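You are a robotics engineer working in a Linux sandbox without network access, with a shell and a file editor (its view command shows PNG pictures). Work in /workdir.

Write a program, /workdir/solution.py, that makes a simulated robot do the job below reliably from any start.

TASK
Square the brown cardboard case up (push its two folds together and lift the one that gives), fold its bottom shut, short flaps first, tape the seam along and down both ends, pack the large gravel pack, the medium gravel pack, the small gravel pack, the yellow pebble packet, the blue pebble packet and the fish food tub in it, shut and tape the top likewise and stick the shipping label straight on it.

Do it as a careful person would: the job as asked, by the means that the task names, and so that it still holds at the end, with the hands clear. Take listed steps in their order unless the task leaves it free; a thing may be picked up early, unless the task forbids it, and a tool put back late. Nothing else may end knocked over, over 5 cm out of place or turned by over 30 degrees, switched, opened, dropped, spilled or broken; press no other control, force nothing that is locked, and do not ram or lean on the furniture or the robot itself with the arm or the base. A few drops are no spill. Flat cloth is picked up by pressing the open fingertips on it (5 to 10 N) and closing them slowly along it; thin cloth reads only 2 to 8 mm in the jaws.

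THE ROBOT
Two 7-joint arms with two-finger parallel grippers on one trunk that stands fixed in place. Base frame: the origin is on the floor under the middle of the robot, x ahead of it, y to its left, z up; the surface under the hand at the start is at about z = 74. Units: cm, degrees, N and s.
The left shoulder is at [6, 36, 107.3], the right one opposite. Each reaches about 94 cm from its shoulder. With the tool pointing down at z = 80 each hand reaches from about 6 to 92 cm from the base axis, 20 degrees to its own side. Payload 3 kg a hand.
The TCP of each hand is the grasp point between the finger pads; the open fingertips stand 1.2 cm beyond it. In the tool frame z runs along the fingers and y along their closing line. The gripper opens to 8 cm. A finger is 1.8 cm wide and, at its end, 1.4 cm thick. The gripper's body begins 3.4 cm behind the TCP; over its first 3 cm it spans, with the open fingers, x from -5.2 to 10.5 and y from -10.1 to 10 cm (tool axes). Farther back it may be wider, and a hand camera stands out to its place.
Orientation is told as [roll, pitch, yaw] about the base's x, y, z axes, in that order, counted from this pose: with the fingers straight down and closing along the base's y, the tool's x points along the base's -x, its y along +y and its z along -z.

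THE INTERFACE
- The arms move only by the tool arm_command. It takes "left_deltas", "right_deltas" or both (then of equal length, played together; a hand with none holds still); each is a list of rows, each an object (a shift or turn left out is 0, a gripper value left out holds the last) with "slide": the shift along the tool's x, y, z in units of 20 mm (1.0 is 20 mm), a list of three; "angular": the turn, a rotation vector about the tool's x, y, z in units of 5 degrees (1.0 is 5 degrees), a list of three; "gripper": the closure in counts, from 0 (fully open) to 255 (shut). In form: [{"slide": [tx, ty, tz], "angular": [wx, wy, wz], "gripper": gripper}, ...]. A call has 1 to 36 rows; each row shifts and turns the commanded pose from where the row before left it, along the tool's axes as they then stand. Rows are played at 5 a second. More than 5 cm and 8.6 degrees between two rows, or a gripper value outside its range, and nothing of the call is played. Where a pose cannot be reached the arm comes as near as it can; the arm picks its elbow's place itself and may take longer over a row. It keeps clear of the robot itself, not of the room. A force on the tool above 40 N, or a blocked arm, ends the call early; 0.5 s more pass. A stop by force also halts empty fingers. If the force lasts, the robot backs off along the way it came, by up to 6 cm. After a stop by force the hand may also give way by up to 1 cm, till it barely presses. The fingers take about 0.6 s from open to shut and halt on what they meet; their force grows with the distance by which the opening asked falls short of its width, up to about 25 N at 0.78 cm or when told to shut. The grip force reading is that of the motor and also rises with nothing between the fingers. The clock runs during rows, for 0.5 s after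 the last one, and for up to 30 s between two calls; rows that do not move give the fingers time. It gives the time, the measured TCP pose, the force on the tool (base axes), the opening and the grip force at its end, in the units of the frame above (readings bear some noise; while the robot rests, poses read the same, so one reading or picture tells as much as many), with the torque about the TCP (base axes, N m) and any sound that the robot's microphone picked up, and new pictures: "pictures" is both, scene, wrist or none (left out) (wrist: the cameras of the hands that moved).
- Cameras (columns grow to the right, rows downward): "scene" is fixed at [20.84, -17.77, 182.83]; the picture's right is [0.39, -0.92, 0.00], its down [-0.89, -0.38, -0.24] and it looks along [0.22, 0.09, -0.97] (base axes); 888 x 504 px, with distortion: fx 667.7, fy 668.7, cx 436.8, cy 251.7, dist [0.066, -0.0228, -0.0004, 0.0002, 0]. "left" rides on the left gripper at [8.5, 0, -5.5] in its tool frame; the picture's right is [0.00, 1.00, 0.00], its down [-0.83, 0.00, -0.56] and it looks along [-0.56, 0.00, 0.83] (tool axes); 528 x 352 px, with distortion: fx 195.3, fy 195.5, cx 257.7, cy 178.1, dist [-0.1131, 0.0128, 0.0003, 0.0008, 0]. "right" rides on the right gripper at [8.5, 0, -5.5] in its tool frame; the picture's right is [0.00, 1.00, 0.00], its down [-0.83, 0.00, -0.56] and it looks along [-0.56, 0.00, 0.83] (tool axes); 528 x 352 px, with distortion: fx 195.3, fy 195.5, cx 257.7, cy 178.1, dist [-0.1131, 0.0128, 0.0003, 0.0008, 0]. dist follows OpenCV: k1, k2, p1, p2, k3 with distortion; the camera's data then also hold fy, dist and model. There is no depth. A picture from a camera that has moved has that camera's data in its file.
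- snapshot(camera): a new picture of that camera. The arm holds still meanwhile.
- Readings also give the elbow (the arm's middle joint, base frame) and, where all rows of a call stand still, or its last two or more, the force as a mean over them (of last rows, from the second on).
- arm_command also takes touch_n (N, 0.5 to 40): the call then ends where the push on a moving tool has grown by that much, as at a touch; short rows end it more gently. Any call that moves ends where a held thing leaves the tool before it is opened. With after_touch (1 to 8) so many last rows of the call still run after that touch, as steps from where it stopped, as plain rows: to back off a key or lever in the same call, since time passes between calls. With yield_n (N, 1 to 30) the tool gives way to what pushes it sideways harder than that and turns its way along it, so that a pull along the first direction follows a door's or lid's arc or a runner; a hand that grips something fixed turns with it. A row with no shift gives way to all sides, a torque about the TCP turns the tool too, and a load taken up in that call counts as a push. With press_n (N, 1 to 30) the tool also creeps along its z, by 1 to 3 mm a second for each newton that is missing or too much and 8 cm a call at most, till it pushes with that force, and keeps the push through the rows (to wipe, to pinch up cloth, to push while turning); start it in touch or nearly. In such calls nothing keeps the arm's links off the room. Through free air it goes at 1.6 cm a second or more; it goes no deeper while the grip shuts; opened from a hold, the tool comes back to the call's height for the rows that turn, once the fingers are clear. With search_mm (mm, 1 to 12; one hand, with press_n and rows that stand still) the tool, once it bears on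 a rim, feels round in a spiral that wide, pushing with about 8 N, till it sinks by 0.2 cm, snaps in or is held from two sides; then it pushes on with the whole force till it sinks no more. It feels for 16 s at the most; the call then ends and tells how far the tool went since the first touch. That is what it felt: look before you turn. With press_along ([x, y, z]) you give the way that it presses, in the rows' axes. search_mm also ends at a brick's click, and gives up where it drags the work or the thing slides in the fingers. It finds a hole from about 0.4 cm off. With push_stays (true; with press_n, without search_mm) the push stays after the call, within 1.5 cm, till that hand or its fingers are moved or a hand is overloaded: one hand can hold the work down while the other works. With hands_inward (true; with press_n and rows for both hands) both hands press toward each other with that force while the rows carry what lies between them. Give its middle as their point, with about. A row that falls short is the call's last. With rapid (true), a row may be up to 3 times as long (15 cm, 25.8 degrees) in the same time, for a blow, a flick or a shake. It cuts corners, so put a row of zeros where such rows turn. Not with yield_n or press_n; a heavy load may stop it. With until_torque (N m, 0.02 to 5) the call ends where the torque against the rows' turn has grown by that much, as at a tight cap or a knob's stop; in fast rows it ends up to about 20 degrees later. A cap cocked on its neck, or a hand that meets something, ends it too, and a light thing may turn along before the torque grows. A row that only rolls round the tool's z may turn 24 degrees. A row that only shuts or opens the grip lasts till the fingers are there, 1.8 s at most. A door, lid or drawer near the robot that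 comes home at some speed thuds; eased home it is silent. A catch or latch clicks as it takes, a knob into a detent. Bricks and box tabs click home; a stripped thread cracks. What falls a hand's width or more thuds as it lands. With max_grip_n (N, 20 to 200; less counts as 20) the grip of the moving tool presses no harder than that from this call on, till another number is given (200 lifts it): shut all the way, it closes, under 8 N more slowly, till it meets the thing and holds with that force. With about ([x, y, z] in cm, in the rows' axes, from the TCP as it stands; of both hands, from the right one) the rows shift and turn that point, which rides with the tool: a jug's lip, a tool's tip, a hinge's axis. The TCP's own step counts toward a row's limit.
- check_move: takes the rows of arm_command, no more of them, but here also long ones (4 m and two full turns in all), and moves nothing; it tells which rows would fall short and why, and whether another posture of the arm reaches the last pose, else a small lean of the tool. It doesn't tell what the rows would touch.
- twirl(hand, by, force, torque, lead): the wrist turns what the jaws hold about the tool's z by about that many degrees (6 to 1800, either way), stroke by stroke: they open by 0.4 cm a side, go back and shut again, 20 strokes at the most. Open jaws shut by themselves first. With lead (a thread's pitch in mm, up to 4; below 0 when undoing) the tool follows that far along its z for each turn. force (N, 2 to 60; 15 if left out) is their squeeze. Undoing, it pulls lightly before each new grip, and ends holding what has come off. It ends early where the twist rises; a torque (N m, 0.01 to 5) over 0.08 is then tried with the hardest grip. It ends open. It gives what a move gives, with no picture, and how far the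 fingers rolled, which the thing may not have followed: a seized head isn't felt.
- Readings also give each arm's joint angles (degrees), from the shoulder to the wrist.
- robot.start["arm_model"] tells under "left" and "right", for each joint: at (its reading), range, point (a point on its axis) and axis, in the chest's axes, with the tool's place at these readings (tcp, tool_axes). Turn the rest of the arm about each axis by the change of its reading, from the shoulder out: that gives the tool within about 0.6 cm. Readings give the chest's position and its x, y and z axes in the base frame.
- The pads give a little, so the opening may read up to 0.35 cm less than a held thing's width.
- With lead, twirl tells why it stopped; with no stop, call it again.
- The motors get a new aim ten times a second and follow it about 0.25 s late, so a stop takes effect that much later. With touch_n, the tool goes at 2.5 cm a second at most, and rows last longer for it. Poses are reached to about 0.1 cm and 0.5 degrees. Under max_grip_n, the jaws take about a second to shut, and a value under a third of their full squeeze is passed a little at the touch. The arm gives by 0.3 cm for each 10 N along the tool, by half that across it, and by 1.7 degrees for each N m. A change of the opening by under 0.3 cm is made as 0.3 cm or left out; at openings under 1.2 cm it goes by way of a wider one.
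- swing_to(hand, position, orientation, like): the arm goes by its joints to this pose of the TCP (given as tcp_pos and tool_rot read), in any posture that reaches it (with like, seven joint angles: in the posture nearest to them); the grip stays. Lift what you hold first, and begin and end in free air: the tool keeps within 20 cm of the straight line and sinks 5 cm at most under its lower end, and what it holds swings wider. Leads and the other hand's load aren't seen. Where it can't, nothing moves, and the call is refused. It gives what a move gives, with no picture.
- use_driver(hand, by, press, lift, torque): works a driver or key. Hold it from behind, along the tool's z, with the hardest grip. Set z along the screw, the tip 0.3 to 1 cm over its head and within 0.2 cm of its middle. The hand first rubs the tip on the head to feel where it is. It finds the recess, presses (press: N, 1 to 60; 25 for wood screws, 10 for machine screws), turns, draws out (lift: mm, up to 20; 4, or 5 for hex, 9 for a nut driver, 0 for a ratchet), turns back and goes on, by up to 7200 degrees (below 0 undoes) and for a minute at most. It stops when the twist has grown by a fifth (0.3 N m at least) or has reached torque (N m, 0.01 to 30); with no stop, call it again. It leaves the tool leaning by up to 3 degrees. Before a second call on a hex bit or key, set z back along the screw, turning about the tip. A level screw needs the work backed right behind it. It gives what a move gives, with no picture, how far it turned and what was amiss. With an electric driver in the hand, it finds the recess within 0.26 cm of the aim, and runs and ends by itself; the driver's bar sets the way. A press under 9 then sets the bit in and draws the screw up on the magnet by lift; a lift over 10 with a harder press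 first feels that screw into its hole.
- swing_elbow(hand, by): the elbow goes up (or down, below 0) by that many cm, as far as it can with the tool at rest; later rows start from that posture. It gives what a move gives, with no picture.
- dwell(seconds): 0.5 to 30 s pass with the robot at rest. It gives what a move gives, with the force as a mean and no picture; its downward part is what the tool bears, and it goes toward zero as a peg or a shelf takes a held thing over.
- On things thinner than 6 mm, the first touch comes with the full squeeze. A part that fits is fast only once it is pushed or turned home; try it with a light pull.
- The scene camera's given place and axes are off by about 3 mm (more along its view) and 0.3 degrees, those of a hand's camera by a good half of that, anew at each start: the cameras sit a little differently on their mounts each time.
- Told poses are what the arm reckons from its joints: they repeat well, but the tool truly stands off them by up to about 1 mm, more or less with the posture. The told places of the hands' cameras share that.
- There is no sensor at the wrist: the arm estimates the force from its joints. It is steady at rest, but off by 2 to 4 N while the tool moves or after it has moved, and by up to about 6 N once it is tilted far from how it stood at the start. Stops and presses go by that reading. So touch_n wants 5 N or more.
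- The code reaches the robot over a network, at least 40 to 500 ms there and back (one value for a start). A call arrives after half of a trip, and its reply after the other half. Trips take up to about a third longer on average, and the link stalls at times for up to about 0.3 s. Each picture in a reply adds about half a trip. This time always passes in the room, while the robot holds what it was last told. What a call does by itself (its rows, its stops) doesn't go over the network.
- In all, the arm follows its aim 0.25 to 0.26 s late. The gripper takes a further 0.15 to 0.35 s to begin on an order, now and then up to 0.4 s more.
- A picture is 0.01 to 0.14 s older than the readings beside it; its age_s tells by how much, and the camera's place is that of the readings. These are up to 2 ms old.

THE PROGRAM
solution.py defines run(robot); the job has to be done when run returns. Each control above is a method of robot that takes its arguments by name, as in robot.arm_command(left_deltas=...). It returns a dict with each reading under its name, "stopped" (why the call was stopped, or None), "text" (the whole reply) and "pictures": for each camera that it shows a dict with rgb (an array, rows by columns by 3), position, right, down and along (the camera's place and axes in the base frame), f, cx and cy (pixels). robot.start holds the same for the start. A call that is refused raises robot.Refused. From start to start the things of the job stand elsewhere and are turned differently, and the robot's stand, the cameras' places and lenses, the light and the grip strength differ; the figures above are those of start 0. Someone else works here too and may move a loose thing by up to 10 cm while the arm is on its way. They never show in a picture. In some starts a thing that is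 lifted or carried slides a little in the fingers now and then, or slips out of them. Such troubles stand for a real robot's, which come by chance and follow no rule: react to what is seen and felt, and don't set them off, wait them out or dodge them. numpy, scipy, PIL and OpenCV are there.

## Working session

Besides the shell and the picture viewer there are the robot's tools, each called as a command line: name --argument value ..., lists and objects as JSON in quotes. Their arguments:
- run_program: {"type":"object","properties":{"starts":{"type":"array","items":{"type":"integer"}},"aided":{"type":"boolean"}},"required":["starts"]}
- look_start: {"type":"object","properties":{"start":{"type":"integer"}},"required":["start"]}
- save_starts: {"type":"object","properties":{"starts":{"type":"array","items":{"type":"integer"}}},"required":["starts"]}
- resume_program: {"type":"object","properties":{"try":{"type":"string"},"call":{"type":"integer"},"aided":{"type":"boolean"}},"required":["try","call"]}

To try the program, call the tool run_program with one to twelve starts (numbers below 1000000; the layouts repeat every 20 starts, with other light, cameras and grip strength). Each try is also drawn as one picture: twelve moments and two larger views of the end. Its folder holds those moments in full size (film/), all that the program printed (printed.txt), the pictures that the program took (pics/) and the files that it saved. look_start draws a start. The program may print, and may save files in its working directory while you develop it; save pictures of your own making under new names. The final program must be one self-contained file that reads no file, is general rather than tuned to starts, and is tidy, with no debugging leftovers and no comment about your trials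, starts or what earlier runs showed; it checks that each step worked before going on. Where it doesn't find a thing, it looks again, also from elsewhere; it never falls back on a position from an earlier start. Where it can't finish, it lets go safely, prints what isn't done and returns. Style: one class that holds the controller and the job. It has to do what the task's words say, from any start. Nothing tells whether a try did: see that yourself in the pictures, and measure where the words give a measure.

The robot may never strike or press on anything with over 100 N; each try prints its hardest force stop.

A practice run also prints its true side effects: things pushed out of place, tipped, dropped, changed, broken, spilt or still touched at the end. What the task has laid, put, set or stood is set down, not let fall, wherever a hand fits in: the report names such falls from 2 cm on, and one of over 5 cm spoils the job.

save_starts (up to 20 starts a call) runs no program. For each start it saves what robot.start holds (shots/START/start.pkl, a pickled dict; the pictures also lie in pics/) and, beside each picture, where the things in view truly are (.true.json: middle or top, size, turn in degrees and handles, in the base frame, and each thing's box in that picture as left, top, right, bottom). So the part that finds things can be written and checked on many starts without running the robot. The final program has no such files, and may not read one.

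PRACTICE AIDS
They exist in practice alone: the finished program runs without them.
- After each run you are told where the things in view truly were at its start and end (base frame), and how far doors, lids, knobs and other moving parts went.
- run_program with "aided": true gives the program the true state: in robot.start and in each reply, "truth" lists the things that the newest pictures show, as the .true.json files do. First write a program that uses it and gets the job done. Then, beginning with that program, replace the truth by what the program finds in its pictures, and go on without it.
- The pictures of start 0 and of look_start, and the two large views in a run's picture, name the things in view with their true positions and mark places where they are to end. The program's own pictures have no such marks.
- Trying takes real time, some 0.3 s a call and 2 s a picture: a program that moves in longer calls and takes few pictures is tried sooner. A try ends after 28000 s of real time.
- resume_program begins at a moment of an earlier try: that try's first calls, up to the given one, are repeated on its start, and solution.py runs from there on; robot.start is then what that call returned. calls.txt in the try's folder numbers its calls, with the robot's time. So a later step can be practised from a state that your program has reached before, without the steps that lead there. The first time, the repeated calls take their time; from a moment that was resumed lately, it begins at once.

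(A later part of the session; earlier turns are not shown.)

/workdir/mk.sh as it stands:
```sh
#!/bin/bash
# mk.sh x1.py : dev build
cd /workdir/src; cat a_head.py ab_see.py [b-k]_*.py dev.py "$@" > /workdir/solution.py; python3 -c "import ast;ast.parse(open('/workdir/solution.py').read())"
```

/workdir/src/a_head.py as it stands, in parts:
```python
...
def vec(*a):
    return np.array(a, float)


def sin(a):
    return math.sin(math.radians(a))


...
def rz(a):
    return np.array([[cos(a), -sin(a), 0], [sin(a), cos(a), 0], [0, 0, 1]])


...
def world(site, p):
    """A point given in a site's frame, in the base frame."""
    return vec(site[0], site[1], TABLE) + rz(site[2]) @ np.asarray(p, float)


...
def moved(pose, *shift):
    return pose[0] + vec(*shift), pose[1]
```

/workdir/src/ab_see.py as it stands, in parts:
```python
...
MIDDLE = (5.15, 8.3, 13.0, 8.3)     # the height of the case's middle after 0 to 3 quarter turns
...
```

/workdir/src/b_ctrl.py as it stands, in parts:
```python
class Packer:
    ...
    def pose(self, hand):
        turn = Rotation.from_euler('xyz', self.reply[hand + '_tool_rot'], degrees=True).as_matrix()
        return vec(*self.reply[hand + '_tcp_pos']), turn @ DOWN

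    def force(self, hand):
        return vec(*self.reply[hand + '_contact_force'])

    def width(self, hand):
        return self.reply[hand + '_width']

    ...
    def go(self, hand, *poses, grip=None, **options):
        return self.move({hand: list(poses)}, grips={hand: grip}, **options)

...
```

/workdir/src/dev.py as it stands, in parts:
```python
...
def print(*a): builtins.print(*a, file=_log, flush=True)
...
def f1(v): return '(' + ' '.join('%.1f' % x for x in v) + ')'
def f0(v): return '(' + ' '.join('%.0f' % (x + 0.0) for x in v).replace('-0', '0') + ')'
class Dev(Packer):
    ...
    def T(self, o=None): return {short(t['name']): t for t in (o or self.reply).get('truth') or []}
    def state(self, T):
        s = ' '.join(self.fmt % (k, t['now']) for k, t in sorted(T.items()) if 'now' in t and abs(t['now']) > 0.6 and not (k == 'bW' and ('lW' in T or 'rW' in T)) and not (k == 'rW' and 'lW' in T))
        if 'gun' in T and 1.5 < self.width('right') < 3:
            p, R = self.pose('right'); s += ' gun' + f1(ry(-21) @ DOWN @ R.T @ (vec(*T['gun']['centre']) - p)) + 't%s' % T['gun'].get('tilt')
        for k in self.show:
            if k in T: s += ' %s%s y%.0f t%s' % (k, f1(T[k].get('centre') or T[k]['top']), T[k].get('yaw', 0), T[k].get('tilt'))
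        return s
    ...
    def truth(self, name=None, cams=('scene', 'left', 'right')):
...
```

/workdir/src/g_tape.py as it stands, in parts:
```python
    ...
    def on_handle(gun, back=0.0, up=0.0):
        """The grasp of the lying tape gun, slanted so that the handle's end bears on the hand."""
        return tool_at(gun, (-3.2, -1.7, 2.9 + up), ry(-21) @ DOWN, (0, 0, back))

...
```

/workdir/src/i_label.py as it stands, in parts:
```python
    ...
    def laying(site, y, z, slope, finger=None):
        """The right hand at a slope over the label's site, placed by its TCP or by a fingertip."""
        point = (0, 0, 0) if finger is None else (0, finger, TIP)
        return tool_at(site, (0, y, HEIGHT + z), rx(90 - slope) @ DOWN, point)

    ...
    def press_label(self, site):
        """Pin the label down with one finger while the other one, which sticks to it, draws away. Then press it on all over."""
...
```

View /workdir/tmp/a.png

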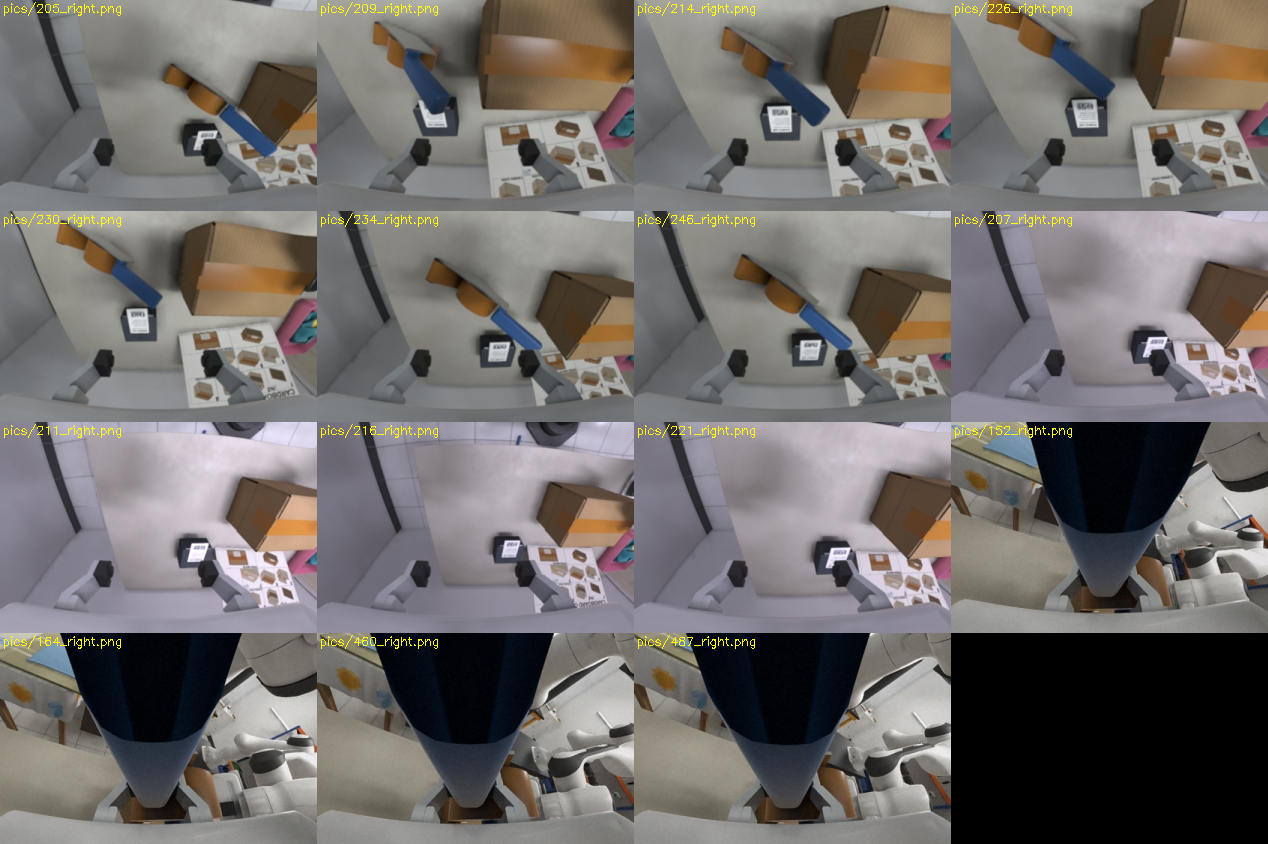

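```bash
cd /workdir && for s in 201 203; do sed -n '166,186p' runs/125_start$s/calls.txt | awk '{printf "%s %s %s | ", $1,$2,substr($4,1,5)} END {print "\n"}'; done; sed -n '168,192p' runs/125_start205/calls.txt | awk '{printf "%s %s %s | ", $1,$2,substr($4,1,5)} END {print "\n"}'; grep -n "def truth" -A12 src/dev.py | cut -c1-220; grep -n "TROUBLE\|return_gu" runs/118_start48/log.txt | cut -c1-250 | head -8; grep -h "held thing" runs/1[01]*/log.txt | cut -c1-60 | awk '{print $1}' | sed 's/:.*//' | sort | uniq -c
```

```text
166 376.0 arm_c | 167 377.8 arm_c | 168 380.6 swing | 169 382.2 arm_c | 170 382.5 snaps | 171 384.5 arm_c | 172 387.1 swing | 173 389.5 arm_c | 174 389.8 snaps | 175 392.5 arm_c | 176 394.6 swing | 177 396.2 arm_c | 178 396.5 snaps | 179 399.1 arm_c | 180 402.6 swing | 181 404.9 arm_c | 182 406.7 arm_c | 183 408.0 arm_c | 184 409.4 arm_c | 185 411.6 arm_c | 186 413.4 arm_c | 

166 342.6 arm_c | 167 346.6 arm_c | 168 348.3 arm_c | 169 350.7 arm_c | 170 352.4 arm_c | 171 355.1 swing | 172 356.6 arm_c | 173 356.7 snaps | 174 359.2 arm_c | 175 360.1 swing | 176 361.4 arm_c | 177 361.5 snaps | 178 372.0 arm_c | 179 372.9 swing | 180 374.0 arm_c | 181 374.1 snaps | 182 384.2 arm_c | 183 385.2 arm_c | 184 386.3 swing | 185 387.8 arm_c | 186 387.9 snaps | 

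168 364.1 arm_c | 169 365.5 arm_c | 170 366.9 arm_c | 171 368.6 arm_c | 172 370.2 arm_c | 173 371.8 swing | 174 373.2 arm_c | 175 373.4 snaps | 176 375.1 arm_c | 177 377.8 swing | 178 378.7 arm_c | 179 380.5 arm_c | 180 382.1 arm_c | 181 383.7 swing | 182 384.5 arm_c | 183 384.7 snaps | 184 384.9 snaps | 185 388.8 arm_c | 186 391.1 arm_c | 187 392.5 arm_c | 188 394.2 arm_c | 189 397.8 arm_c | 190 399.6 arm_c | 191 400.9 arm_c | 192 402.5 arm_c | 

109:    def truth(self, name=None, cams=('scene', 'left', 'right')):
110-        T = {}; ims = []
111-        for c in cams:
112-            o = self.robot.snapshot(camera=c); p = o['pictures'][c]; T.update(self.T(o))
113-            ims.append(cv2.resize(p['rgb'], (620, 352), interpolation=cv2.INTER_AREA) if c == 'scene' else p['rgb'])
114-            if name: pickle.dump((p, o.get('truth')), open(name + '_' + c + '.pkl', 'wb'))
115-        if name: cv2.imwrite(name + '.png', np.hstack(ims)[:, :, ::-1])
116-        print('  truth', name, 't=%.0f' % self.reply['clock'], self.state(T))
117-        return T
118-    def true_flat(self, T):
119-        t = T['inside']; yaw = wrap(t['yaw'] + 90); c = vec(*t['top'][:2], 0) + rz(yaw) @ vec(4.5, 12, 0)
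120-        return c[0], c[1], yaw
121-class Count:
7:return_gu:1003 L(52.3 -12.8 103.6) F(-1 2 1) R(60.9 -60.5 91.6) F(-2 -1 -2) w2.21 bB=90 fB=90 lB=93 lW=89 rB=93 gun(13.2 1.7 -7.4)t33 c190 TROUBLE stopped in row 26 (right hand): the force on the tool passed its limit at 40 N (the readings are from
10:return_gu:1003 L(52.4 -12.8 103.5) F(0 1 0) R(61.6 -59.5 94.7) F(-2 -1 -3) w2.19 bB=90 fB=90 lB=93 lW=89 rB=93 gun(11.8 1.7 -9.5)t40 c192 TROUBLE stopped in row 13 (right hand): the force on the tool passed its limit at 40 N (the readings are from
13:return_gu:1003 L(52.4 -12.8 103.5) F(1 3 -1) R(60.8 -60.7 91.8) F(0 -3 0) w2.19 bB=90 fB=90 lB=93 lW=89 rB=93 gun(13.1 1.8 -8.1)t33 c194 TROUBLE stopped in row 15 (right hand): the force on the tool passed its limit at 52 N (the readings are from 
16:return_gu:1003 L(52.4 -12.7 103.5) F(-1 1 0) R(61.0 -60.2 92.8) F(-2 1 -1) w2.21 bB=90 fB=90 lB=93 lW=89 rB=93 gun(12.6 1.8 -8.4)t36 c196 TROUBLE stopped in row 14 (right hand): the force on the tool passed its limit at 45 N (the readings are from
19:return_gu:1003 L(52.4 -12.7 103.5) F(-1 2 0) R(61.7 -59.7 94.3) F(-4 -1 -3) w2.19 bB=90 fB=90 lB=93 lW=89 rB=93 gun(12.1 1.7 -9.3)t39 c198 TROUBLE stopped in row 13 (right hand): the force on the tool passed its limit at 40 N (the readings are fro
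22:return_gu:1003 L(52.4 -12.7 103.5) F(-1 1 2) R(60.9 -60.3 91.4) F(-4 0 -2) w2.21 bB=90 fB=90 lB=93 lW=89 rB=93 gun(13.1 1.7 -7.1)t32 c200 TROUBLE stopped in row 15 (right hand): the force on the tool passed its limit at 40 N (the readings are from
39:pick:1235 L(60.1 34.2 83.3) F(1 1 0) w3.62 R(30.1 -62.0 116.0) F(-1 0 -1) lT=-56 lW=89 c468 TROUBLE stopped in row 3 (left hand): the held thing left the tool
42:pick:1235 L(53.0 31.2 83.5) F(-1 1 0) w3.22 R(30.0 -62.0 116.0) F(-2 1 -2) lT=-56 lW=89 c488 TROUBLE stopped in row 3 (left hand): the held thing left the tool
     10 Trying
      5 pick
      1 place
      3 return_gu
      1 slow
      1 take_gun
```

```bash
cd /workdir && sed -n '154,166p' runs/125_start201/calls.txt | awk '{printf "%s %s %s | ", $1,$2,substr($4,1,5)} END {print "\n"}'; cat > src/x22.py <<'EOF'
def main(b):
    b.verbose = True; b.show = ('gun',)
    print(b.reply['text'][-300:])
    print(f1(b.pose('right')[0]), b.width('right'), b.reply['right_grip_force'], b.state(b.truth('t0', ('right', 'scene'))))
    place = (46, -62, 10)
    goal = moved(b.on_handle(place, up=27.6 * sin(70)), *(rz(place[2]) @ vec(10, 0, 0)))
    p0, r0 = b.aim['right']; spin = Rotation.from_matrix(r0.T @ goal[1]).as_rotvec()
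    print(f1(goal[0]), np.degrees(np.linalg.norm(spin)))
    for k in np.arange(1, 7) / 6:
        b.go('right', (p0 + (goal[0] - p0) * k, r0 @ Rotation.from_rotvec(spin * k).as_matrix()), step=2, turn=5)
        print(b.state(b.truth(None, ('right', 'scene'))))
EOF
./mk.sh x22.py
```

```text
154 350.7 arm_c | 155 353.6 arm_c | 156 358.8 arm_c | 157 360.0 arm_c | 158 361.1 arm_c | 159 362.1 arm_c | 160 363.1 arm_c | 161 364.1 arm_c | 162 366.2 arm_c | 163 368.3 arm_c | 164 372.1 arm_c | 165 373.9 arm_c | 166 376.0 arm_c | 
```

resume_program --try "125_start201" --call 163 --aided true

```text
start 201: the program ran to its end; ended at 386 s after 20 calls; force stops 0; side effects: order box back bottom is still touched; order box front bottom is still touched; tape gun is still touched; picture: runs/126_start201/film.png
truly, at the start (base frame, cm): brown cardboard case middle [44.5, -13.7, 74.1], turned -95.0 degrees; large gravel pack middle [47.1, 15.1, 76.3], turned 4.0 degrees; brown cardboard case inside top [40.1, -13.3, 82.3], turned -95.0 degrees; medium gravel pack middle [46.2, 23.3, 76.0], turned 7.0 degrees; small gravel pack middle [45.3, 31.6, 75.8], turned 10.0 degrees; yellow pebble packet middle [36.4, 13.9, 75.7], turned 8.0 degrees; blue pebble packet middle [35.6, 22.2, 75.7], turned 3.0 degrees; fish food tub middle [34.7, 30.5, 76.3], turned 6.0 degrees; shipping label middle [63.6, -49.3, 81.5], turned -88.0 degrees; teal t-shirt middle [71.2, 27.9, 77.4], its own corners (two of the hem, then the upper outer ends) [[72.3, 24.7, 75.2], [73.0, 27.3, 74.5], [79.8, 33.7, 74.5], [61.2, 25.2, 74.6]], the middle of its top edge [69.5, 32.3, 74.6], 21% lying open; pink washing tub middle [71.0, 27.8, 77.5], turned 0.0 degrees; order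 tray middle [41.7, 22.8, 74.6], turned 6.0 degrees; brown cardboard case back top flap middle [52.2, -30.4, 75.0], turned to 0.0 degrees (shut 90.0, open 0.0); brown cardboard case back wall middle [43.2, -29.6, 75.0], turned to 178.0 degrees (shut 90.0, open 0.0); brown cardboard case front top flap middle [53.6, -14.5, 74.1], turned to 0.0 degrees (shut 90.0, open 0.0); brown cardboard case left top flap middle [53.6, -10.4, 74.8], turned to 0.0 degrees (shut 90.0, open 0.0)
truly, at the end (base frame, cm): brown cardboard case middle [38.0, -24.4, 87.0], turned -91.0 degrees; large gravel pack middle [47.1, 15.1, 76.3], turned 4.0 degrees; brown cardboard case inside top [46.1, -24.6, 91.5], turned -91.0 degrees; medium gravel pack middle [46.2, 23.3, 76.0], turned 7.0 degrees; small gravel pack middle [45.3, 31.6, 75.8], turned 10.0 degrees; yellow pebble packet middle [36.4, 13.9, 75.7], turned 8.0 degrees; blue pebble packet middle [35.6, 22.2, 75.7], turned 3.0 degrees; fish food tub middle [34.7, 30.5, 76.3], turned 6.0 degrees; shipping label middle [63.6, -49.3, 81.5], turned -88.0 degrees; brown cardboard case left bottom flap middle [46.2, -16.8, 91.6], turned to 90.8 degrees (shut 90.0, open 0.0); blue tape gun middle [55.5, -60.2, 102.8], turned 10.0 degrees; brown cardboard case left wall middle [46.4, -12.8, 87.0], turned to 87.6 degrees (shut 90.0, open 0.0); brown cardboard case front bottom flap middle [42.0, -24.5, 92.0], turned to 90.3 degrees (shut 90.0, open 0.0); brown cardboard case back bottom flap middle [50.2, -25.3, 92.0], turned to 90.1 degrees (shut 90.0, open 0.0); brown cardboard case back wall middle [54.3, -25.4, 87.0], turned to 92.4 degrees (shut 90.0, open 0.0); brown cardboard case left top flap middle [46.4, -12.8, 78.3], turned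 to -0.0 degrees (shut 90.0, open 0.0)
truly, parts that move: brown cardboard case back top flap turns from 90 (shut) to 0 (open) degrees: 0 at the start, -0.5 to 1.3 on the way, 1.3 at the end; brown cardboard case back wall turns from 90 (shut) to 0 (open) degrees: 178 at the start, 46.5 to 178 on the way, 92.4 at the end; brown cardboard case front top flap turns from 90 (shut) to 0 (open) degrees: 0 at the start, 0 to 2.2 on the way, 1.5 at the end; brown cardboard case left top flap turns from 90 (shut) to 0 (open) degrees: 0 at the start, 0 to 0 on the way, -0 at the end; brown cardboard case left wall turns from 90 (shut) to 0 (open) degrees: 2 at the start, 2 to 133.5 on the way, 87.6 at the end; brown cardboard case back bottom flap turns from 90 (shut) to 0 (open) degrees: 0 at the start, 0 to 90.3 on the way, 90.1 at the end; brown cardboard case front bottom flap turns from 90 (shut) to 0 (open) degrees: 0 at the start, 0 to 90.3 on the way, 90.3 at the end; brown cardboard case left bottom flap turns from 90 (shut) to 0 (open) degrees: 0 at the start, 0 to 149.2 on the way, 90.8 at the end
```

```bash
cd /workdir && cut -c1-240 runs/126_start201/log.txt | grep -v "truth None"
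```

```text
 35.7
right_joint angles: [-23.6, 46.0, -0.4, 85.2, -2.6, 134.1, -80.3]
right_elbow: [32.09, -47.49, 123.3]
right joints allow a turn about the tool's z of: [250.0, -200.0]
chest position: [-0.01, -0.01, 107.32]
chest axes: [[1.0, 0.0, 0.0003], [0.0, 1.0, 0.0001], [-0.0003, -0.0001, 1.0]]
heard: rip
  truth t0 t=368 bB=90 fB=90 lB=91 lW=88 gun(3.0 1.7 0.0)t89 gun(44.9 -51.0 94.8) y85 t89
(44.8 -54.3 93.8) 2.19 35.7 bB=90 fB=90 lB=91 lW=88 gun(3.0 1.7 0.0)t89 gun(44.9 -51.0 94.8) y85 t89
(53.0 -62.5 102.8) 107.09588933890993
main:1657 R(46.1 -55.5 95.2) F(-1 -3 -6) w2.19 bB=90 fB=90 lB=91 lW=88 gun(2.9 1.7 0.0)t75 gun(46.5 -52.2 95.8) y73 t75 
bB=90 fB=90 lB=91 lW=88 gun(2.9 1.7 0.2)t75 gun(46.6 -52.2 95.9) y73 t75
main:1657 R(47.5 -56.9 96.8) F(-1 -1 -7) w2.19 bB=90 fB=90 lB=91 lW=88 gun(2.9 1.7 0.1)t61 gun(48.4 -53.6 97.0) y58 t61  heard: snap
bB=90 fB=90 lB=91 lW=88 gun(2.9 1.7 0.1)t61 gun(48.4 -53.6 97.1) y58 t61
main:1657 R(48.9 -58.2 98.3) F(1 -1 -6) w2.19 bB=90 fB=90 lB=91 lW=88 gun(3.0 1.7 0.1)t45 gun(50.2 -55.1 98.3) y44 t45 
bB=90 fB=90 lB=91 lW=88 gun(3.0 1.7 0.1)t45 gun(50.2 -55.1 98.3) y44 t45
main:1657 R(50.2 -59.7 99.7) F(-3 -2 -6) w2.19 bB=90 fB=90 lB=91 lW=88 gun(3.0 1.8 0.1)t30 gun(52.0 -56.7 99.6) y31 t30 
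bB=90 fB=90 lB=91 lW=88 gun(3.0 1.8 0.1)t30 gun(52.0 -56.7 99.6) y31 t30
main:1657 R(51.6 -61.0 101.2) F(-2 0 -4) w2.19 bB=90 fB=90 lB=91 lW=88 gun(2.9 1.7 0.0)t14 gun(53.8 -58.5 101.1) y19 t14 
bB=90 fB=90 lB=91 lW=88 gun(2.9 1.7 0.0)t14 gun(53.8 -58.5 101.1) y19 t14
main:1657 R(52.9 -62.4 102.7) F(1 -1 -4) w2.19 bB=90 fB=90 lB=91 lW=88 gun(3.0 1.7 0.0)t3 gun(55.5 -60.2 102.8) y10 t3 
bB=90 fB=90 lB=91 lW=88 gun(3.0 1.7 0.0)t3 gun(55.5 -60.2 102.8) y10 t3
confirm 
```

```bash
cd /workdir; cat > src/x20.py <<'EOF'
def main(b):
    print('\n'.join(l for l in b.reply['text'].split('\n') if l.startswith(('clock', 'right_t', 'right_c', 'right_w', 'right_g', 'left_c', 'left_tcp', 'stop', 'heard'))))
    b.show = ('gun', 'case')
    print(b.state(b.truth('t0', ('left', 'right', 'scene'))))
EOF
./mk.sh x20.py; grep -h "held thing" runs/*/log.txt | grep -v "^Trying" | grep -v "^pick\|^place" | sed 's/L(.*R(/R(/' | cut -c1-210; sed -n '158,185p' runs/121_start212/calls.txt | awk '{printf "%s %s %s | ", $1,$2,substr($4,1,5)} END {print "\n"}'
```

```text
take_gun:791 R(61.4 -65.8 107.0) F(0 1 1) rW=2 TROUBLE stopped in row 14 (right hand): the held thing left the tool heard: thud
EXC stopped in row 14 (right hand): the held thing left the tool clock: 221.8 | left_tcp_pos: [33.98, 20.02, 115.96] | left_tool_rot: [-0.1, -0.1, -0.1] | left_contact_force: [-0.3, -0.1, 0.1] | left_torque: [0
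take_gun:791 R(60.7 -65.7 90.8) F(-1 1 -1) rW=2 TROUBLE stopped in row 6 (right hand): the held thing left the tool
EXC stopped in row 6 (right hand): the held thing left the tool clock: 35.9 | left_tcp_pos: [45.91, 20.03, 121.98] | left_tool_rot: [0.2, -0.4, 0.1] | left_contact_force: [-1.4, -0.1, -0.5] | left_torque: [-0.1
take_gun:843 R(42.8 -69.1 89.2) F(0 1 0) bB=85 fB=86 lB=91 lW=88 rB=92 c113 TROUBLE stopped in row 5 (right hand): the held thing left the tool
return_gu:991 R(47.1 -68.5 92.1) F(0 -2 0) bT=90 fT=90 lT=90 lW=89 rT=90 c456 TROUBLE stopped in row 24 (right hand): the held thing left the tool heard: thud
slow:1586 L(38.6 12.3 81.0) F(2 -1 0) w0.97 bB=90 bT=-58 lB=90 lT=-57 lW=89 medium(39.0 12.1 76.0) y-175 t0 stopped in row 1 (left hand): the held thing left the tool; the commanded pose is now the measured one
take_gun:983 R(56.0 -61.9 88.2) F(1 2 0) bB=86 fB=86 lB=90 lW=89 rB=91 c116 TROUBLE stopped in row 5 (right hand): the held thing left the tool
return_gu:993 R(55.7 -61.9 92.6) F(0 1 0) bB=90 fB=90 lB=92 lW=89 rB=91 c174 TROUBLE stopped in row 25 (right hand): the held thing left the tool heard: thud
return_gu:993 R(56.0 -61.7 94.8) F(-1 2 0) bB=90 fB=90 lB=92 lW=89 rB=91 c215 TROUBLE stopped in row 5 (right hand): the held thing left the tool heard: thud
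158 379.0 swing | 159 381.4 arm_c | 160 383.3 arm_c | 161 383.6 snaps | 162 385.6 arm_c | 163 387.8 swing | 164 389.6 arm_c | 165 391.6 arm_c | 166 392.0 snaps | 167 394.6 arm_c | 168 397.1 arm_c | 169 399.1 arm_c | 170 402.1 arm_c | 171 406.3 arm_c | 172 406.7 snaps | 173 409.7 arm_c | 174 411.4 arm_c | 175 412.4 arm_c | 176 413.5 arm_c | 177 416.5 arm_c | 178 419.6 arm_c | 179 422.8 arm_c | 180 424.2 arm_c | 181 425.9 arm_c | 182 426.9 arm_c | 183 427.3 snaps | 184 432.3 arm_c | 185 435.1 arm_c | 
```

resume_program --try "125_start203" --call 167 --aided true

```text
start 203: the program ran to its end; ended at 347 s after 3 calls; force stops 0; side effects: tape gun on the floor; order box back bottom is still touched; order box front bottom is still touched; picture: runs/127_start203/film.png
truly, at the start (base frame, cm): brown cardboard case middle [45.9, -18.8, 74.1], turned -81.0 degrees; large gravel pack middle [38.3, 20.7, 76.3], turned -180.0 degrees; brown cardboard case inside top [41.5, -19.5, 82.3], turned -81.0 degrees; medium gravel pack middle [38.7, 12.4, 76.0], turned -177.0 degrees; small gravel pack middle [39.0, 4.1, 75.8], turned -174.0 degrees; yellow pebble packet middle [49.0, 21.2, 75.7], turned -176.0 degrees; blue pebble packet middle [49.3, 12.9, 75.7], turned 179.0 degrees; fish food tub middle [49.7, 4.6, 76.3], turned -178.0 degrees; shipping label middle [66.9, -50.0, 81.5], turned -90.0 degrees; teal t-shirt middle [76.2, 27.9, 77.4], its own corners (two of the hem, then the upper outer ends) [[77.3, 24.7, 75.2], [78.0, 27.3, 74.5], [84.8, 33.7, 74.5], [66.2, 25.2, 74.6]], the middle of its top edge [74.5, 32.3, 74.6], 21% lying open; brown cardboard case back top flap middle [57.3, -33.2, 75.0], turned to 0.0 degrees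 (shut 90.0, open 0.0); pink washing tub middle [76.0, 27.8, 77.5], turned 0.0 degrees; brown cardboard case back wall middle [48.3, -34.6, 75.0], turned to 178.0 degrees (shut 90.0, open 0.0); order tray middle [43.2, 12.6, 74.6], turned -178.0 degrees; label feeder middle [70.4, -50.0, 77.7], turned -90.0 degrees; brown cardboard case front top flap middle [54.8, -17.4, 74.1], turned to 0.0 degrees (shut 90.0, open 0.0)
truly, at the end (base frame, cm): brown cardboard case middle [40.2, -25.9, 87.0], turned -91.0 degrees; large gravel pack middle [38.3, 20.7, 76.3], turned -180.0 degrees; brown cardboard case inside top [48.3, -26.0, 91.5], turned -91.0 degrees; medium gravel pack middle [38.7, 12.4, 76.0], turned -177.0 degrees; yellow pebble packet middle [49.0, 21.2, 75.7], turned -176.0 degrees; blue pebble packet middle [49.3, 12.9, 75.7], turned 179.0 degrees; fish food tub middle [49.7, 4.6, 76.3], turned -178.0 degrees; shipping label middle [66.9, -50.0, 81.5], turned -90.0 degrees; brown cardboard case left bottom flap middle [48.4, -18.1, 91.4], turned to 93.7 degrees (shut 90.0, open 0.0); brown cardboard case left wall middle [48.6, -14.1, 87.0], turned to 88.5 degrees (shut 90.0, open 0.0); brown cardboard case front bottom flap middle [44.3, -26.0, 92.0], turned to 90.4 degrees (shut 90.0, open 0.0); brown cardboard case back bottom flap middle [52.5, -26.5, 92.0], turned to 90.3 degrees (shut 90.0, open 0.0); brown cardboard case back wall middle [56.5, -26.6, 87.0], turned to 91.5 degrees (shut 90.0, open 0.0); brown cardboard case right bottom flap middle [48.3, -34.4, 91.6], turned to 91.8 degrees (shut 90.0, open 0.0); brown cardboard case left top flap middle [48.6, -14.1, 78.3], turned to 0.6 degrees (shut 90.0, open 0.0); brown cardboard case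 front top flap middle [40.3, -25.9, 78.0], turned to 1.1 degrees (shut 90.0, open 0.0)
truly, parts that move: brown cardboard case back top flap turns from 90 (shut) to 0 (open) degrees: 0 at the start, 0 to 1.6 on the way, 1.2 at the end; brown cardboard case back wall turns from 90 (shut) to 0 (open) degrees: 178 at the start, 46.7 to 178 on the way, 91.5 at the end; brown cardboard case front top flap turns from 90 (shut) to 0 (open) degrees: 0 at the start, 0 to 2.4 on the way, 1.1 at the end; brown cardboard case back bottom flap turns from 90 (shut) to 0 (open) degrees: 0 at the start, 0 to 90.3 on the way, 90.3 at the end; brown cardboard case left top flap turns from 90 (shut) to 0 (open) degrees: 0 at the start, 0 to 0.6 on the way, 0.6 at the end; brown cardboard case left wall turns from 90 (shut) to 0 (open) degrees: 2 at the start, 2 to 133.3 on the way, 88.5 at the end; brown cardboard case left bottom flap turns from 90 (shut) to 0 (open) degrees: 0 at the start, 0 to 153 on the way, 93.7 at the end; brown cardboard case front bottom flap turns from 90 (shut) to 0 (open) degrees: 0 at the start, 0 to 90.4 on the way, 90.4 at the end
```

```bash
cd /workdir && cut -c1-240 runs/127_start203/log.txt | grep -v "truth t0"
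```

```text
clock: 346.6
left_tcp_pos: [47.93, -18.85, 93.62]
left_contact_force: [0.1, -1.5, 0.2]
right_tcp_pos: [48.51, -54.83, 106.62]
right_tool_rot: [74.0, 35.7, 64.5]
right_contact_force: [0.9, -3.1, 1.0]
right_torque: [0.31, 0.03, -0.55]
right_width: 0.0
right_grip_force: 17.3
heard: snap
stopped in row 15 (right hand): the held thing left the tool; the commanded pose is now the measured one
bB=90 fB=90 fT=1 lB=94 lW=88 rB=92 case(40.2 -25.9 87.0) y-91 t90
confirm 
```

```bash
cd /workdir && cat > src/x22.py <<'EOF'
def main(b):
    b.show = ('case',)
    top = MIDDLE[2] + 5.15
    p, rot = b.pose('right')
    b.site = (0, 0, 0); r0 = b.roller(top, -12.3, -5.5, 12)[1]
    yaw = Rotation.from_matrix(rot @ r0.T).as_euler('xyz', degrees=True)[2]
    b.site = (0, 0, yaw); b.site = (*(p - b.roller(top, -12.3, -5.5, 12)[0])[:2], yaw)
    print(b.site, b.roller(top, -12.3, -5.5, 12)[0] - p, b.state(b.truth('t0', ('right', 'scene'))))
    roller = functools.partial(b.roller, top)
    rows = b.rows({'right': [roller(-15.3, -5, 20), roller(-17, 3, 45), roller(-17, 8, 55)]}, 1, 8, {})['right']
    print(len(rows))
    for i in range(0, len(rows), 2):
        o = b.reply = b.robot.arm_command(right_deltas=rows[i:i + 2], pictures='both')
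        print(i + 2, f1(o['right_tcp_pos']), f0(o['right_contact_force']), f0(o['left_contact_force']), o['right_width'], o['right_grip_force'], o['stopped'],
              [l for l in o['text'].split('\n') if l.startswith('heard')], b.state(b.T(o)))
EOF
./mk.sh x22.py
```

```text
(no output)
```

resume_program --try "126_start201" --call 163 --aided true

```text
start 201: the program ran to its end; ended at 389 s after 15 calls; force stops 0; side effects: order box back bottom is still touched; order box front bottom is still touched; tape gun is still touched; picture: runs/128_start201/film.png
truly, at the start (base frame, cm): brown cardboard case middle [44.5, -13.7, 74.1], turned -95.0 degrees; large gravel pack middle [47.1, 15.1, 76.3], turned 4.0 degrees; brown cardboard case inside top [40.1, -13.3, 82.3], turned -95.0 degrees; medium gravel pack middle [46.2, 23.3, 76.0], turned 7.0 degrees; small gravel pack middle [45.3, 31.6, 75.8], turned 10.0 degrees; yellow pebble packet middle [36.4, 13.9, 75.7], turned 8.0 degrees; blue pebble packet middle [35.6, 22.2, 75.7], turned 3.0 degrees; fish food tub middle [34.7, 30.5, 76.3], turned 6.0 degrees; shipping label middle [63.6, -49.3, 81.5], turned -88.0 degrees; teal t-shirt middle [71.2, 27.9, 77.4], its own corners (two of the hem, then the upper outer ends) [[72.3, 24.7, 75.2], [73.0, 27.3, 74.5], [79.8, 33.7, 74.5], [61.2, 25.2, 74.6]], the middle of its top edge [69.5, 32.3, 74.6], 21% lying open; pink washing tub middle [71.0, 27.8, 77.5], turned 0.0 degrees; order tray middle [41.7, 22.8, 74.6], turned 6.0 degrees; brown cardboard case back top flap middle [52.2, -30.4, 75.0], turned to 0.0 degrees (shut 90.0, open 0.0); brown cardboard case back wall middle [43.2, -29.6, 75.0], turned to 178.0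 degrees (shut 90.0, open 0.0); brown cardboard case front top flap middle [53.6, -14.5, 74.1], turned to 0.0 degrees (shut 90.0, open 0.0); brown cardboard case left top flap middle [53.6, -10.4, 74.8], turned to 0.0 degrees (shut 90.0, open 0.0)
truly, at the end (base frame, cm): brown cardboard case middle [38.0, -24.4, 87.0], turned -91.0 degrees; large gravel pack middle [47.1, 15.1, 76.3], turned 4.0 degrees; brown cardboard case inside top [46.1, -24.6, 91.5], turned -91.0 degrees; medium gravel pack middle [46.2, 23.3, 76.0], turned 7.0 degrees; small gravel pack middle [45.3, 31.6, 75.8], turned 10.0 degrees; yellow pebble packet middle [36.4, 13.9, 75.7], turned 8.0 degrees; blue pebble packet middle [35.6, 22.2, 75.7], turned 3.0 degrees; fish food tub middle [34.7, 30.5, 76.3], turned 6.0 degrees; shipping label middle [63.6, -49.3, 81.5], turned -88.0 degrees; brown cardboard case left bottom flap middle [46.2, -16.8, 91.6], turned to 90.8 degrees (shut 90.0, open 0.0); blue tape gun middle [45.0, -46.9, 115.2], turned 83.0 degrees; brown cardboard case left wall middle [46.4, -12.8, 87.0], turned to 87.6 degrees (shut 90.0, open 0.0); brown cardboard case front bottom flap middle [42.0, -24.5, 92.0], turned to 90.3 degrees (shut 90.0, open 0.0); brown cardboard case back bottom flap middle [50.2, -25.3, 92.0], turned to 90.1 degrees (shut 90.0, open 0.0); brown cardboard case back wall middle [54.3, -25.4, 87.0], turned to 92.4 degrees (shut 90.0, open 0.0); brown cardboard case left top flap middle [46.4, -12.8, 78.3], turned to -0.0 degrees (shut 90.0, open 0.0)
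truly, parts that move: brown cardboard case back top flap turns from 90 (shut) to 0 (open) degrees: 0 at the start, 0 to 0 on the way, 0 at the end; brown cardboard case back wall turns from 90 (shut) to 0 (open) degrees: 178 at the start, 92.4 to 178 on the way, 92.4 at the end; brown cardboard case front top flap turns from 90 (shut) to 0 (open) degrees: 0 at the start, 0 to 0 on the way, 0 at the end; brown cardboard case left top flap turns from 90 (shut) to 0 (open) degrees: 0 at the start, 0 to 0 on the way, -0 at the end; brown cardboard case left bottom flap turns from 90 (shut) to 0 (open) degrees: 90.8 at the start, 90.8 to 90.8 on the way, 90.8 at the end; brown cardboard case left wall turns from 90 (shut) to 0 (open) degrees: 87.6 at the start, 87.6 to 87.6 on the way, 87.6 at the end; brown cardboard case front bottom flap turns from 90 (shut) to 0 (open) degrees: 90.3 at the start, 90.3 to 90.3 on the way, 90.3 at the end; brown cardboard case back bottom flap turns from 90 (shut) to 0 (open) degrees: 90 at the start, 90 to 90.1 on the way, 90.1 at the end
```

```bash
cd /workdir && cut -c1-240 runs/128_start201/log.txt | grep -v "truth t0"
```

```text
(np.float64(46.22839564384348), np.float64(-25.772747335064583), np.float64(-1.5038729659785461)) [0.   0.   0.01] bB=90 fB=90 lB=91 lW=88 gun(3.0 1.7 0.0)t89 case(38.0 -24.3 87.1) y-91 t90
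26
2 (44.7 -55.0 95.1) (0 -2 -6) (1 -1 13) 2.19 35.2 None [] bB=90 fB=90 lB=91 lW=88 gun(3.0 1.7 0.1)t89 case(38.0 -24.4 87.0) y-91 t90
4 (44.7 -56.0 96.4) (-2 -4 -7) (1 -1 13) 2.19 35.5 None [] bB=90 fB=90 lB=91 lW=88 gun(3.0 1.7 0.1)t89 case(38.0 -24.4 87.0) y-91 t90
6 (44.7 -55.5 98.3) (-1 -2 -7) (0 0 12) 2.19 35.3 None [] bB=90 fB=90 lB=91 lW=88 gun(3.0 1.7 0.1)t89 case(38.0 -24.4 87.0) y-91 t90
8 (44.7 -55.0 100.3) (-3 -1 -8) (1 0 13) 2.19 34.9 None [] bB=90 fB=90 lB=91 lW=88 gun(2.9 1.7 0.1)t89 case(38.0 -24.4 87.0) y-91 t90
10 (44.8 -54.5 102.2) (-1 -3 -8) (1 0 13) 2.19 34.7 None [] bB=90 fB=90 lB=91 lW=88 gun(3.0 1.7 0.1)t88 case(38.0 -24.4 87.0) y-91 t90
12 (44.8 -54.1 104.2) (-2 -3 -7) (1 0 13) 2.19 35.3 None [] bB=90 fB=90 lB=91 lW=88 gun(2.9 1.7 0.0)t88 case(38.0 -24.4 87.0) y-91 t90
14 (44.7 -53.6 106.1) (-1 -3 -6) (1 0 13) 2.19 35.0 None [] bB=90 fB=90 lB=91 lW=88 gun(2.9 1.7 0.1)t88 case(38.0 -24.4 87.0) y-91 t90
16 (44.8 -53.0 108.0) (0 -3 -7) (1 1 13) 2.19 35.2 None [] bB=90 fB=90 lB=91 lW=88 gun(2.9 1.7 0.1)t88 case(38.0 -24.4 87.0) y-91 t90
18 (44.8 -52.5 110.1) (-2 -3 -7) (1 1 12) 2.19 34.4 None ['heard: snap'] bB=90 fB=90 lB=91 lW=88 gun(3.0 1.7 0.0)t88 case(38.0 -24.4 87.0) y-91 t90
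20 (44.8 -51.9 111.6) (-1 -3 -6) (1 1 12) 2.19 34.9 None [] bB=90 fB=90 lB=91 lW=88 gun(3.0 1.7 0.1)t88 case(38.0 -24.4 87.0) y-91 t90
22 (44.8 -51.4 113.3) (0 -2 -6) (1 1 12) 2.19 34.5 None [] bB=90 fB=90 lB=91 lW=88 gun(2.9 1.8 0.1)t87 case(38.0 -24.4 87.0) y-91 t90
24 (44.8 -50.7 114.9) (-1 -2 -9) (1 0 12) 2.19 35.2 None [] bB=90 fB=90 lB=91 lW=88 gun(3.0 1.7 0.1)t88 case(38.0 -24.4 87.0) y-91 t90
26 (44.9 -50.0 116.5) (-3 -4 -5) (1 1 12) 2.19 35.7 None [] bB=90 fB=90 lB=91 lW=88 gun(2.9 1.7 0.1)t87 case(38.0 -24.4 87.0) y-91 t90
confirm 
```

```bash
cd /workdir; cat > src/x23.py <<'EOF'
def main(b):
    b.show = ('label', 'case'); b.verbose = True
    p, rot = b.pose('right')
    r0 = b.laying((0, 0, 0), -3.1, 3.5, 60)[1]
    yaw = Rotation.from_matrix(rot @ r0.T).as_euler('xyz', degrees=True)[2]
    site = (*(p - b.laying((0, 0, yaw), -3.1, 3.5, 60)[0])[:2], yaw)
    b.site = (*world(site, (4.15, 0, 0))[:2], yaw)
    print(site, p, b.force('right'), b.width('right'), b.state(b.truth('t0', ('right', 'scene'))))
    go = b.go
    def go2(*a, **k):
        try: return go(*a, **k)
        finally:
            b.nlook += 1; print('      ', b.state(b.truth('t%02d' % b.nlook, ('right', 'scene'))))
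    b.go = go2
    b.press_label(site)
EOF
./mk.sh x23.py
```

```text
(no output)
```

resume_program --try "125_start234" --call 499 --aided true

```text
start 234: the program ran to its end; ended at 1036 s after 48 calls; force stops 3, the hardest at 44 N; side effects: order label is still touched; picture: runs/129_start234/film.png
truly, at the start (base frame, cm): brown cardboard case middle [42.0, -8.1, 74.1], turned -83.0 degrees; large gravel pack middle [31.4, 13.4, 76.3], turned -93.0 degrees; brown cardboard case inside top [37.6, -8.6, 82.3], turned -83.0 degrees; medium gravel pack middle [39.7, 13.2, 76.0], turned -90.0 degrees; small gravel pack middle [48.0, 13.1, 75.8], turned -87.0 degrees; yellow pebble packet middle [31.6, 24.1, 75.7], turned -89.0 degrees; blue pebble packet middle [39.9, 23.9, 75.7], turned -94.0 degrees; fish food tub middle [48.2, 23.8, 76.3], turned -91.0 degrees; shipping label middle [64.8, -44.0, 81.5], turned -91.0 degrees; brown cardboard case back top flap middle [52.9, -22.9, 75.0], turned to 0.0 degrees (shut 90.0, open 0.0); brown cardboard case back wall middle [43.9, -24.0, 75.0], turned to 178.0 degrees (shut 90.0, open 0.0); order tray middle [39.8, 17.7, 74.6], turned -91.0 degrees; brown cardboard case back bottom flap middle [34.9, -25.0, 75.0], turned to 0.0 degrees (shut 90.0, open 0.0); label feeder middle [68.3, -44.1, 77.7], turned -91.0 degrees; cardboard case leaflet middle [76.3, -12.1, 87.3], turned -91.0 degrees; brown cardboard case front top flap middle [51.0, -7.0, 74.1], turned to 0.0 degrees (shut 90.0, open 0.0)
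truly, at the end (base frame, cm): brown cardboard case middle [53.6, -24.7, 79.1], turned -89.0 degrees; shipping label middle [40.9, -20.2, 85.9], turned 89.0 degrees; brown cardboard case left top flap middle [45.3, -17.0, 83.8], turned to 89.9 degrees (shut 90.0, open 0.0); brown cardboard case back top flap middle [41.3, -25.5, 84.1], turned to 90.2 degrees (shut 90.0, open 0.0); brown cardboard case front top flap middle [49.5, -24.8, 84.2], turned to 89.7 degrees (shut 90.0, open 0.0); brown cardboard case back wall middle [37.3, -25.6, 79.1], turned to 91.7 degrees (shut 90.0, open 0.0); brown cardboard case left wall middle [45.1, -13.0, 79.1], turned to 88.3 degrees (shut 90.0, open 0.0); brown cardboard case right top flap middle [45.5, -33.3, 83.8], turned to 90.0 degrees (shut 90.0, open 0.0); brown cardboard case right wall middle [45.7, -37.3, 79.1], turned to 88.3 degrees (shut 90.0, open 0.0); cardboard case leaflet middle [76.3, -12.1, 87.3], turned -91.0 degrees; label feeder middle [68.3, -44.1, 77.7], turned -91.0 degrees; order tray middle [39.8, 17.7, 74.6], turned -91.0 degrees; blue tape gun middle [44.2, -59.2, 76.9], turned 9.0 degrees
truly, parts that move: brown cardboard case back top flap turns from 90 (shut) to 0 (open) degrees: 0 at the start, -100.3 to 90.2 on the way, 90.2 at the end; brown cardboard case back wall turns from 90 (shut) to 0 (open) degrees: 178 at the start, 46.5 to 178 on the way, 91.7 at the end; brown cardboard case back bottom flap turns from 90 (shut) to 0 (open) degrees: 0 at the start, 0 to 90.3 on the way, 90 at the end; brown cardboard case front top flap turns from 90 (shut) to 0 (open) degrees: 0 at the start, -100.3 to 90.4 on the way, 89.7 at the end; brown cardboard case left top flap turns from 90 (shut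) to 0 (open) degrees: 0 at the start, -98.1 to 101.5 on the way, 89.9 at the end; brown cardboard case left wall turns from 90 (shut) to 0 (open) degrees: 2 at the start, 2 to 133.5 on the way, 88.3 at the end; brown cardboard case left bottom flap turns from 90 (shut) to 0 (open) degrees: 0 at the start, 0 to 146.7 on the way, 89.7 at the end; brown cardboard case front bottom flap turns from 90 (shut) to 0 (open) degrees: 0 at the start, 0 to 90.4 on the way, 90 at the end
```

```bash
cd /workdir && grep -v "truth t" runs/129_start234/log.txt | sed 's/[a-z][BTW]=[-0-9]* //g' | cut -c1-170
```

```text
(np.float64(41.71344291995693), np.float64(-22.1112086433749), np.float64(1.5999999999999999)) [ 41.8  -25.21  87.81] [-1.1  1.5 -1.9] 0.68 label(41.3 -20.8 86.1) y2 t13 
go2:1658 R(41.8 -25.2 86.3) F(-1 2 0) w0.68 label(41.3 -20.7 84.9) y2 t9 case(54.0 -21.3 79.1) y-89 t90 
       label(41.3 -20.7 84.9) y2 t9 case(54.0 -21.3 79.1) y-89 t90
go2:1658 R(41.8 -25.1 86.5) F(-1 1 0) w1.60 label(41.3 -21.1 85.7) y2 t0 case(54.0 -21.3 79.1) y-89 t90 
       label(41.3 -21.1 85.7) y2 t0 case(54.0 -21.3 79.1) y-89 t90
go2:1658 R(41.8 -25.2 86.8) F(0 1 -2) w3.03 label(41.4 -22.5 85.6) y2 t53 case(54.0 -21.3 79.1) y-89 t90 
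       label(41.4 -22.5 85.6) y2 t53 case(54.0 -21.3 79.1) y-89 t90
go2:1658 R(41.8 -25.1 87.1) F(-1 5 2) w4.35 label(41.4 -22.9 85.6) y2 t52 case(54.1 -21.7 79.1) y-89 t90 
       label(41.4 -22.9 85.6) y2 t52 case(54.1 -21.7 79.1) y-89 t90
go2:1658 R(41.8 -24.4 86.4) F(0 1 0) w4.42 label(41.4 -22.2 85.0) y2 t23 case(54.1 -21.7 79.1) y-89 t90 
       label(41.4 -22.2 85.0) y2 t23 case(54.1 -21.7 79.1) y-89 t90
go2:1658 R(41.8 -24.6 85.6) F(-3 -4 12) w4.49 label(41.4 -22.3 84.6) y2 t3 case(54.0 -21.7 79.1) y-89 t90 
       label(41.4 -22.3 84.6) y2 t3 case(54.0 -21.7 79.1) y-89 t90
press_lab:1365 R(41.8 -24.5 85.7) F(0 3 0) w7.34 label(41.4 -23.6 84.7) y2 t13 case(54.1 -23.0 79.1) y-89 t90 
go2:1658 R(41.8 -24.4 90.6) F(-1 0 -2) w7.38 label(41.4 -23.6 89.3) y2 t10 case(54.1 -23.0 79.1) y-89 t90 
       label(41.4 -23.6 89.3) y2 t11 case(54.1 -23.0 79.1) y-89 t90
go2:1658 R(41.6 -18.1 90.5) F(0 0 0) w2.48 label(40.9 -18.5 87.1) y89 t86 case(54.1 -23.0 79.1) y-89 t90 
       label(40.9 -18.5 87.1) y88 t87 case(54.1 -23.0 79.1) y-89 t90
go2:1658 R(41.6 -18.0 87.5) F(0 -1 27) w2.28 label(41.1 -18.4 85.9) y89 t87 case(54.1 -23.0 79.1) y-89 t90 
       label(41.3 -18.4 85.9) y89 t80 case(54.1 -23.0 79.1) y-89 t90
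go2:1658 L(34.0 20.0 116.0) F(1 -2 -1) R(41.9 -18.1 87.5) F(1 2 2) w2.28 label(40.7 -18.4 85.9) y89 t90 case(54.1 -23.0 79.1) y-89 t90 c31 TROUBLE stopped in row 4 (right
    q (26 -44 3 144 2 79 27) (123 76 -90 149 82 79 -117) []
       label(40.8 -18.4 85.9) y89 t87 case(54.1 -23.0 79.1) y-89 t90
go2:1658 R(41.9 -18.1 87.6) F(1 3 32) w2.55 label(40.7 -18.5 85.9) y89 t88 case(54.1 -23.0 79.1) y-89 t90 
       label(40.7 -18.5 85.9) y89 t88 case(54.1 -23.0 79.1) y-89 t90
go2:1658 R(41.9 -19.8 87.5) F(1 8 28) w2.58 label(40.4 -20.2 85.8) y89 t75 case(53.4 -24.7 79.1) y-88 t90 
       label(40.4 -20.2 85.8) y89 t75 case(53.4 -24.7 79.1) y-88 t90
go2:1658 L(34.0 20.0 116.0) F(1 -2 0) R(42.1 -19.8 87.7) F(0 2 8) w2.28 label(41.3 -20.2 85.9) y89 t88 case(53.6 -24.7 79.1) y-89 t90 c40 TROUBLE stopped in row 4 (right 
    q (26 -44 3 144 2 79 27) (121 76 -91 149 82 79 -119) []
       label(41.8 -20.2 85.8) y89 t78 case(53.6 -24.7 79.1) y-89 t90
go2:1658 L(34.0 20.0 116.0) F(0 -2 0) R(41.9 -19.8 87.6) F(-1 1 5) w2.38 label(40.8 -20.2 85.9) y89 t95 case(53.6 -24.7 79.1) y-89 t90 c43 TROUBLE stopped in row 3 (right
    q (26 -44 3 144 2 79 27) (122 75 -91 150 82 78 -119) []
       label(40.9 -20.2 85.9) y89 t90 case(53.6 -24.7 79.1) y-89 t90
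confirm 
ABORT stopped in row 3 (right hand): the force on the tool passed its limit at 41 N (the readings are from after the stop) ['press_label:1372', 'go2:1658', 'go:499']
  truth abort t=1036 gun(-33.1 -1.2 -23.9)t0 label(40.9 -20.2 85.9) y89 t91 case(53.6 -24.7 79.1) y-89 t90
```

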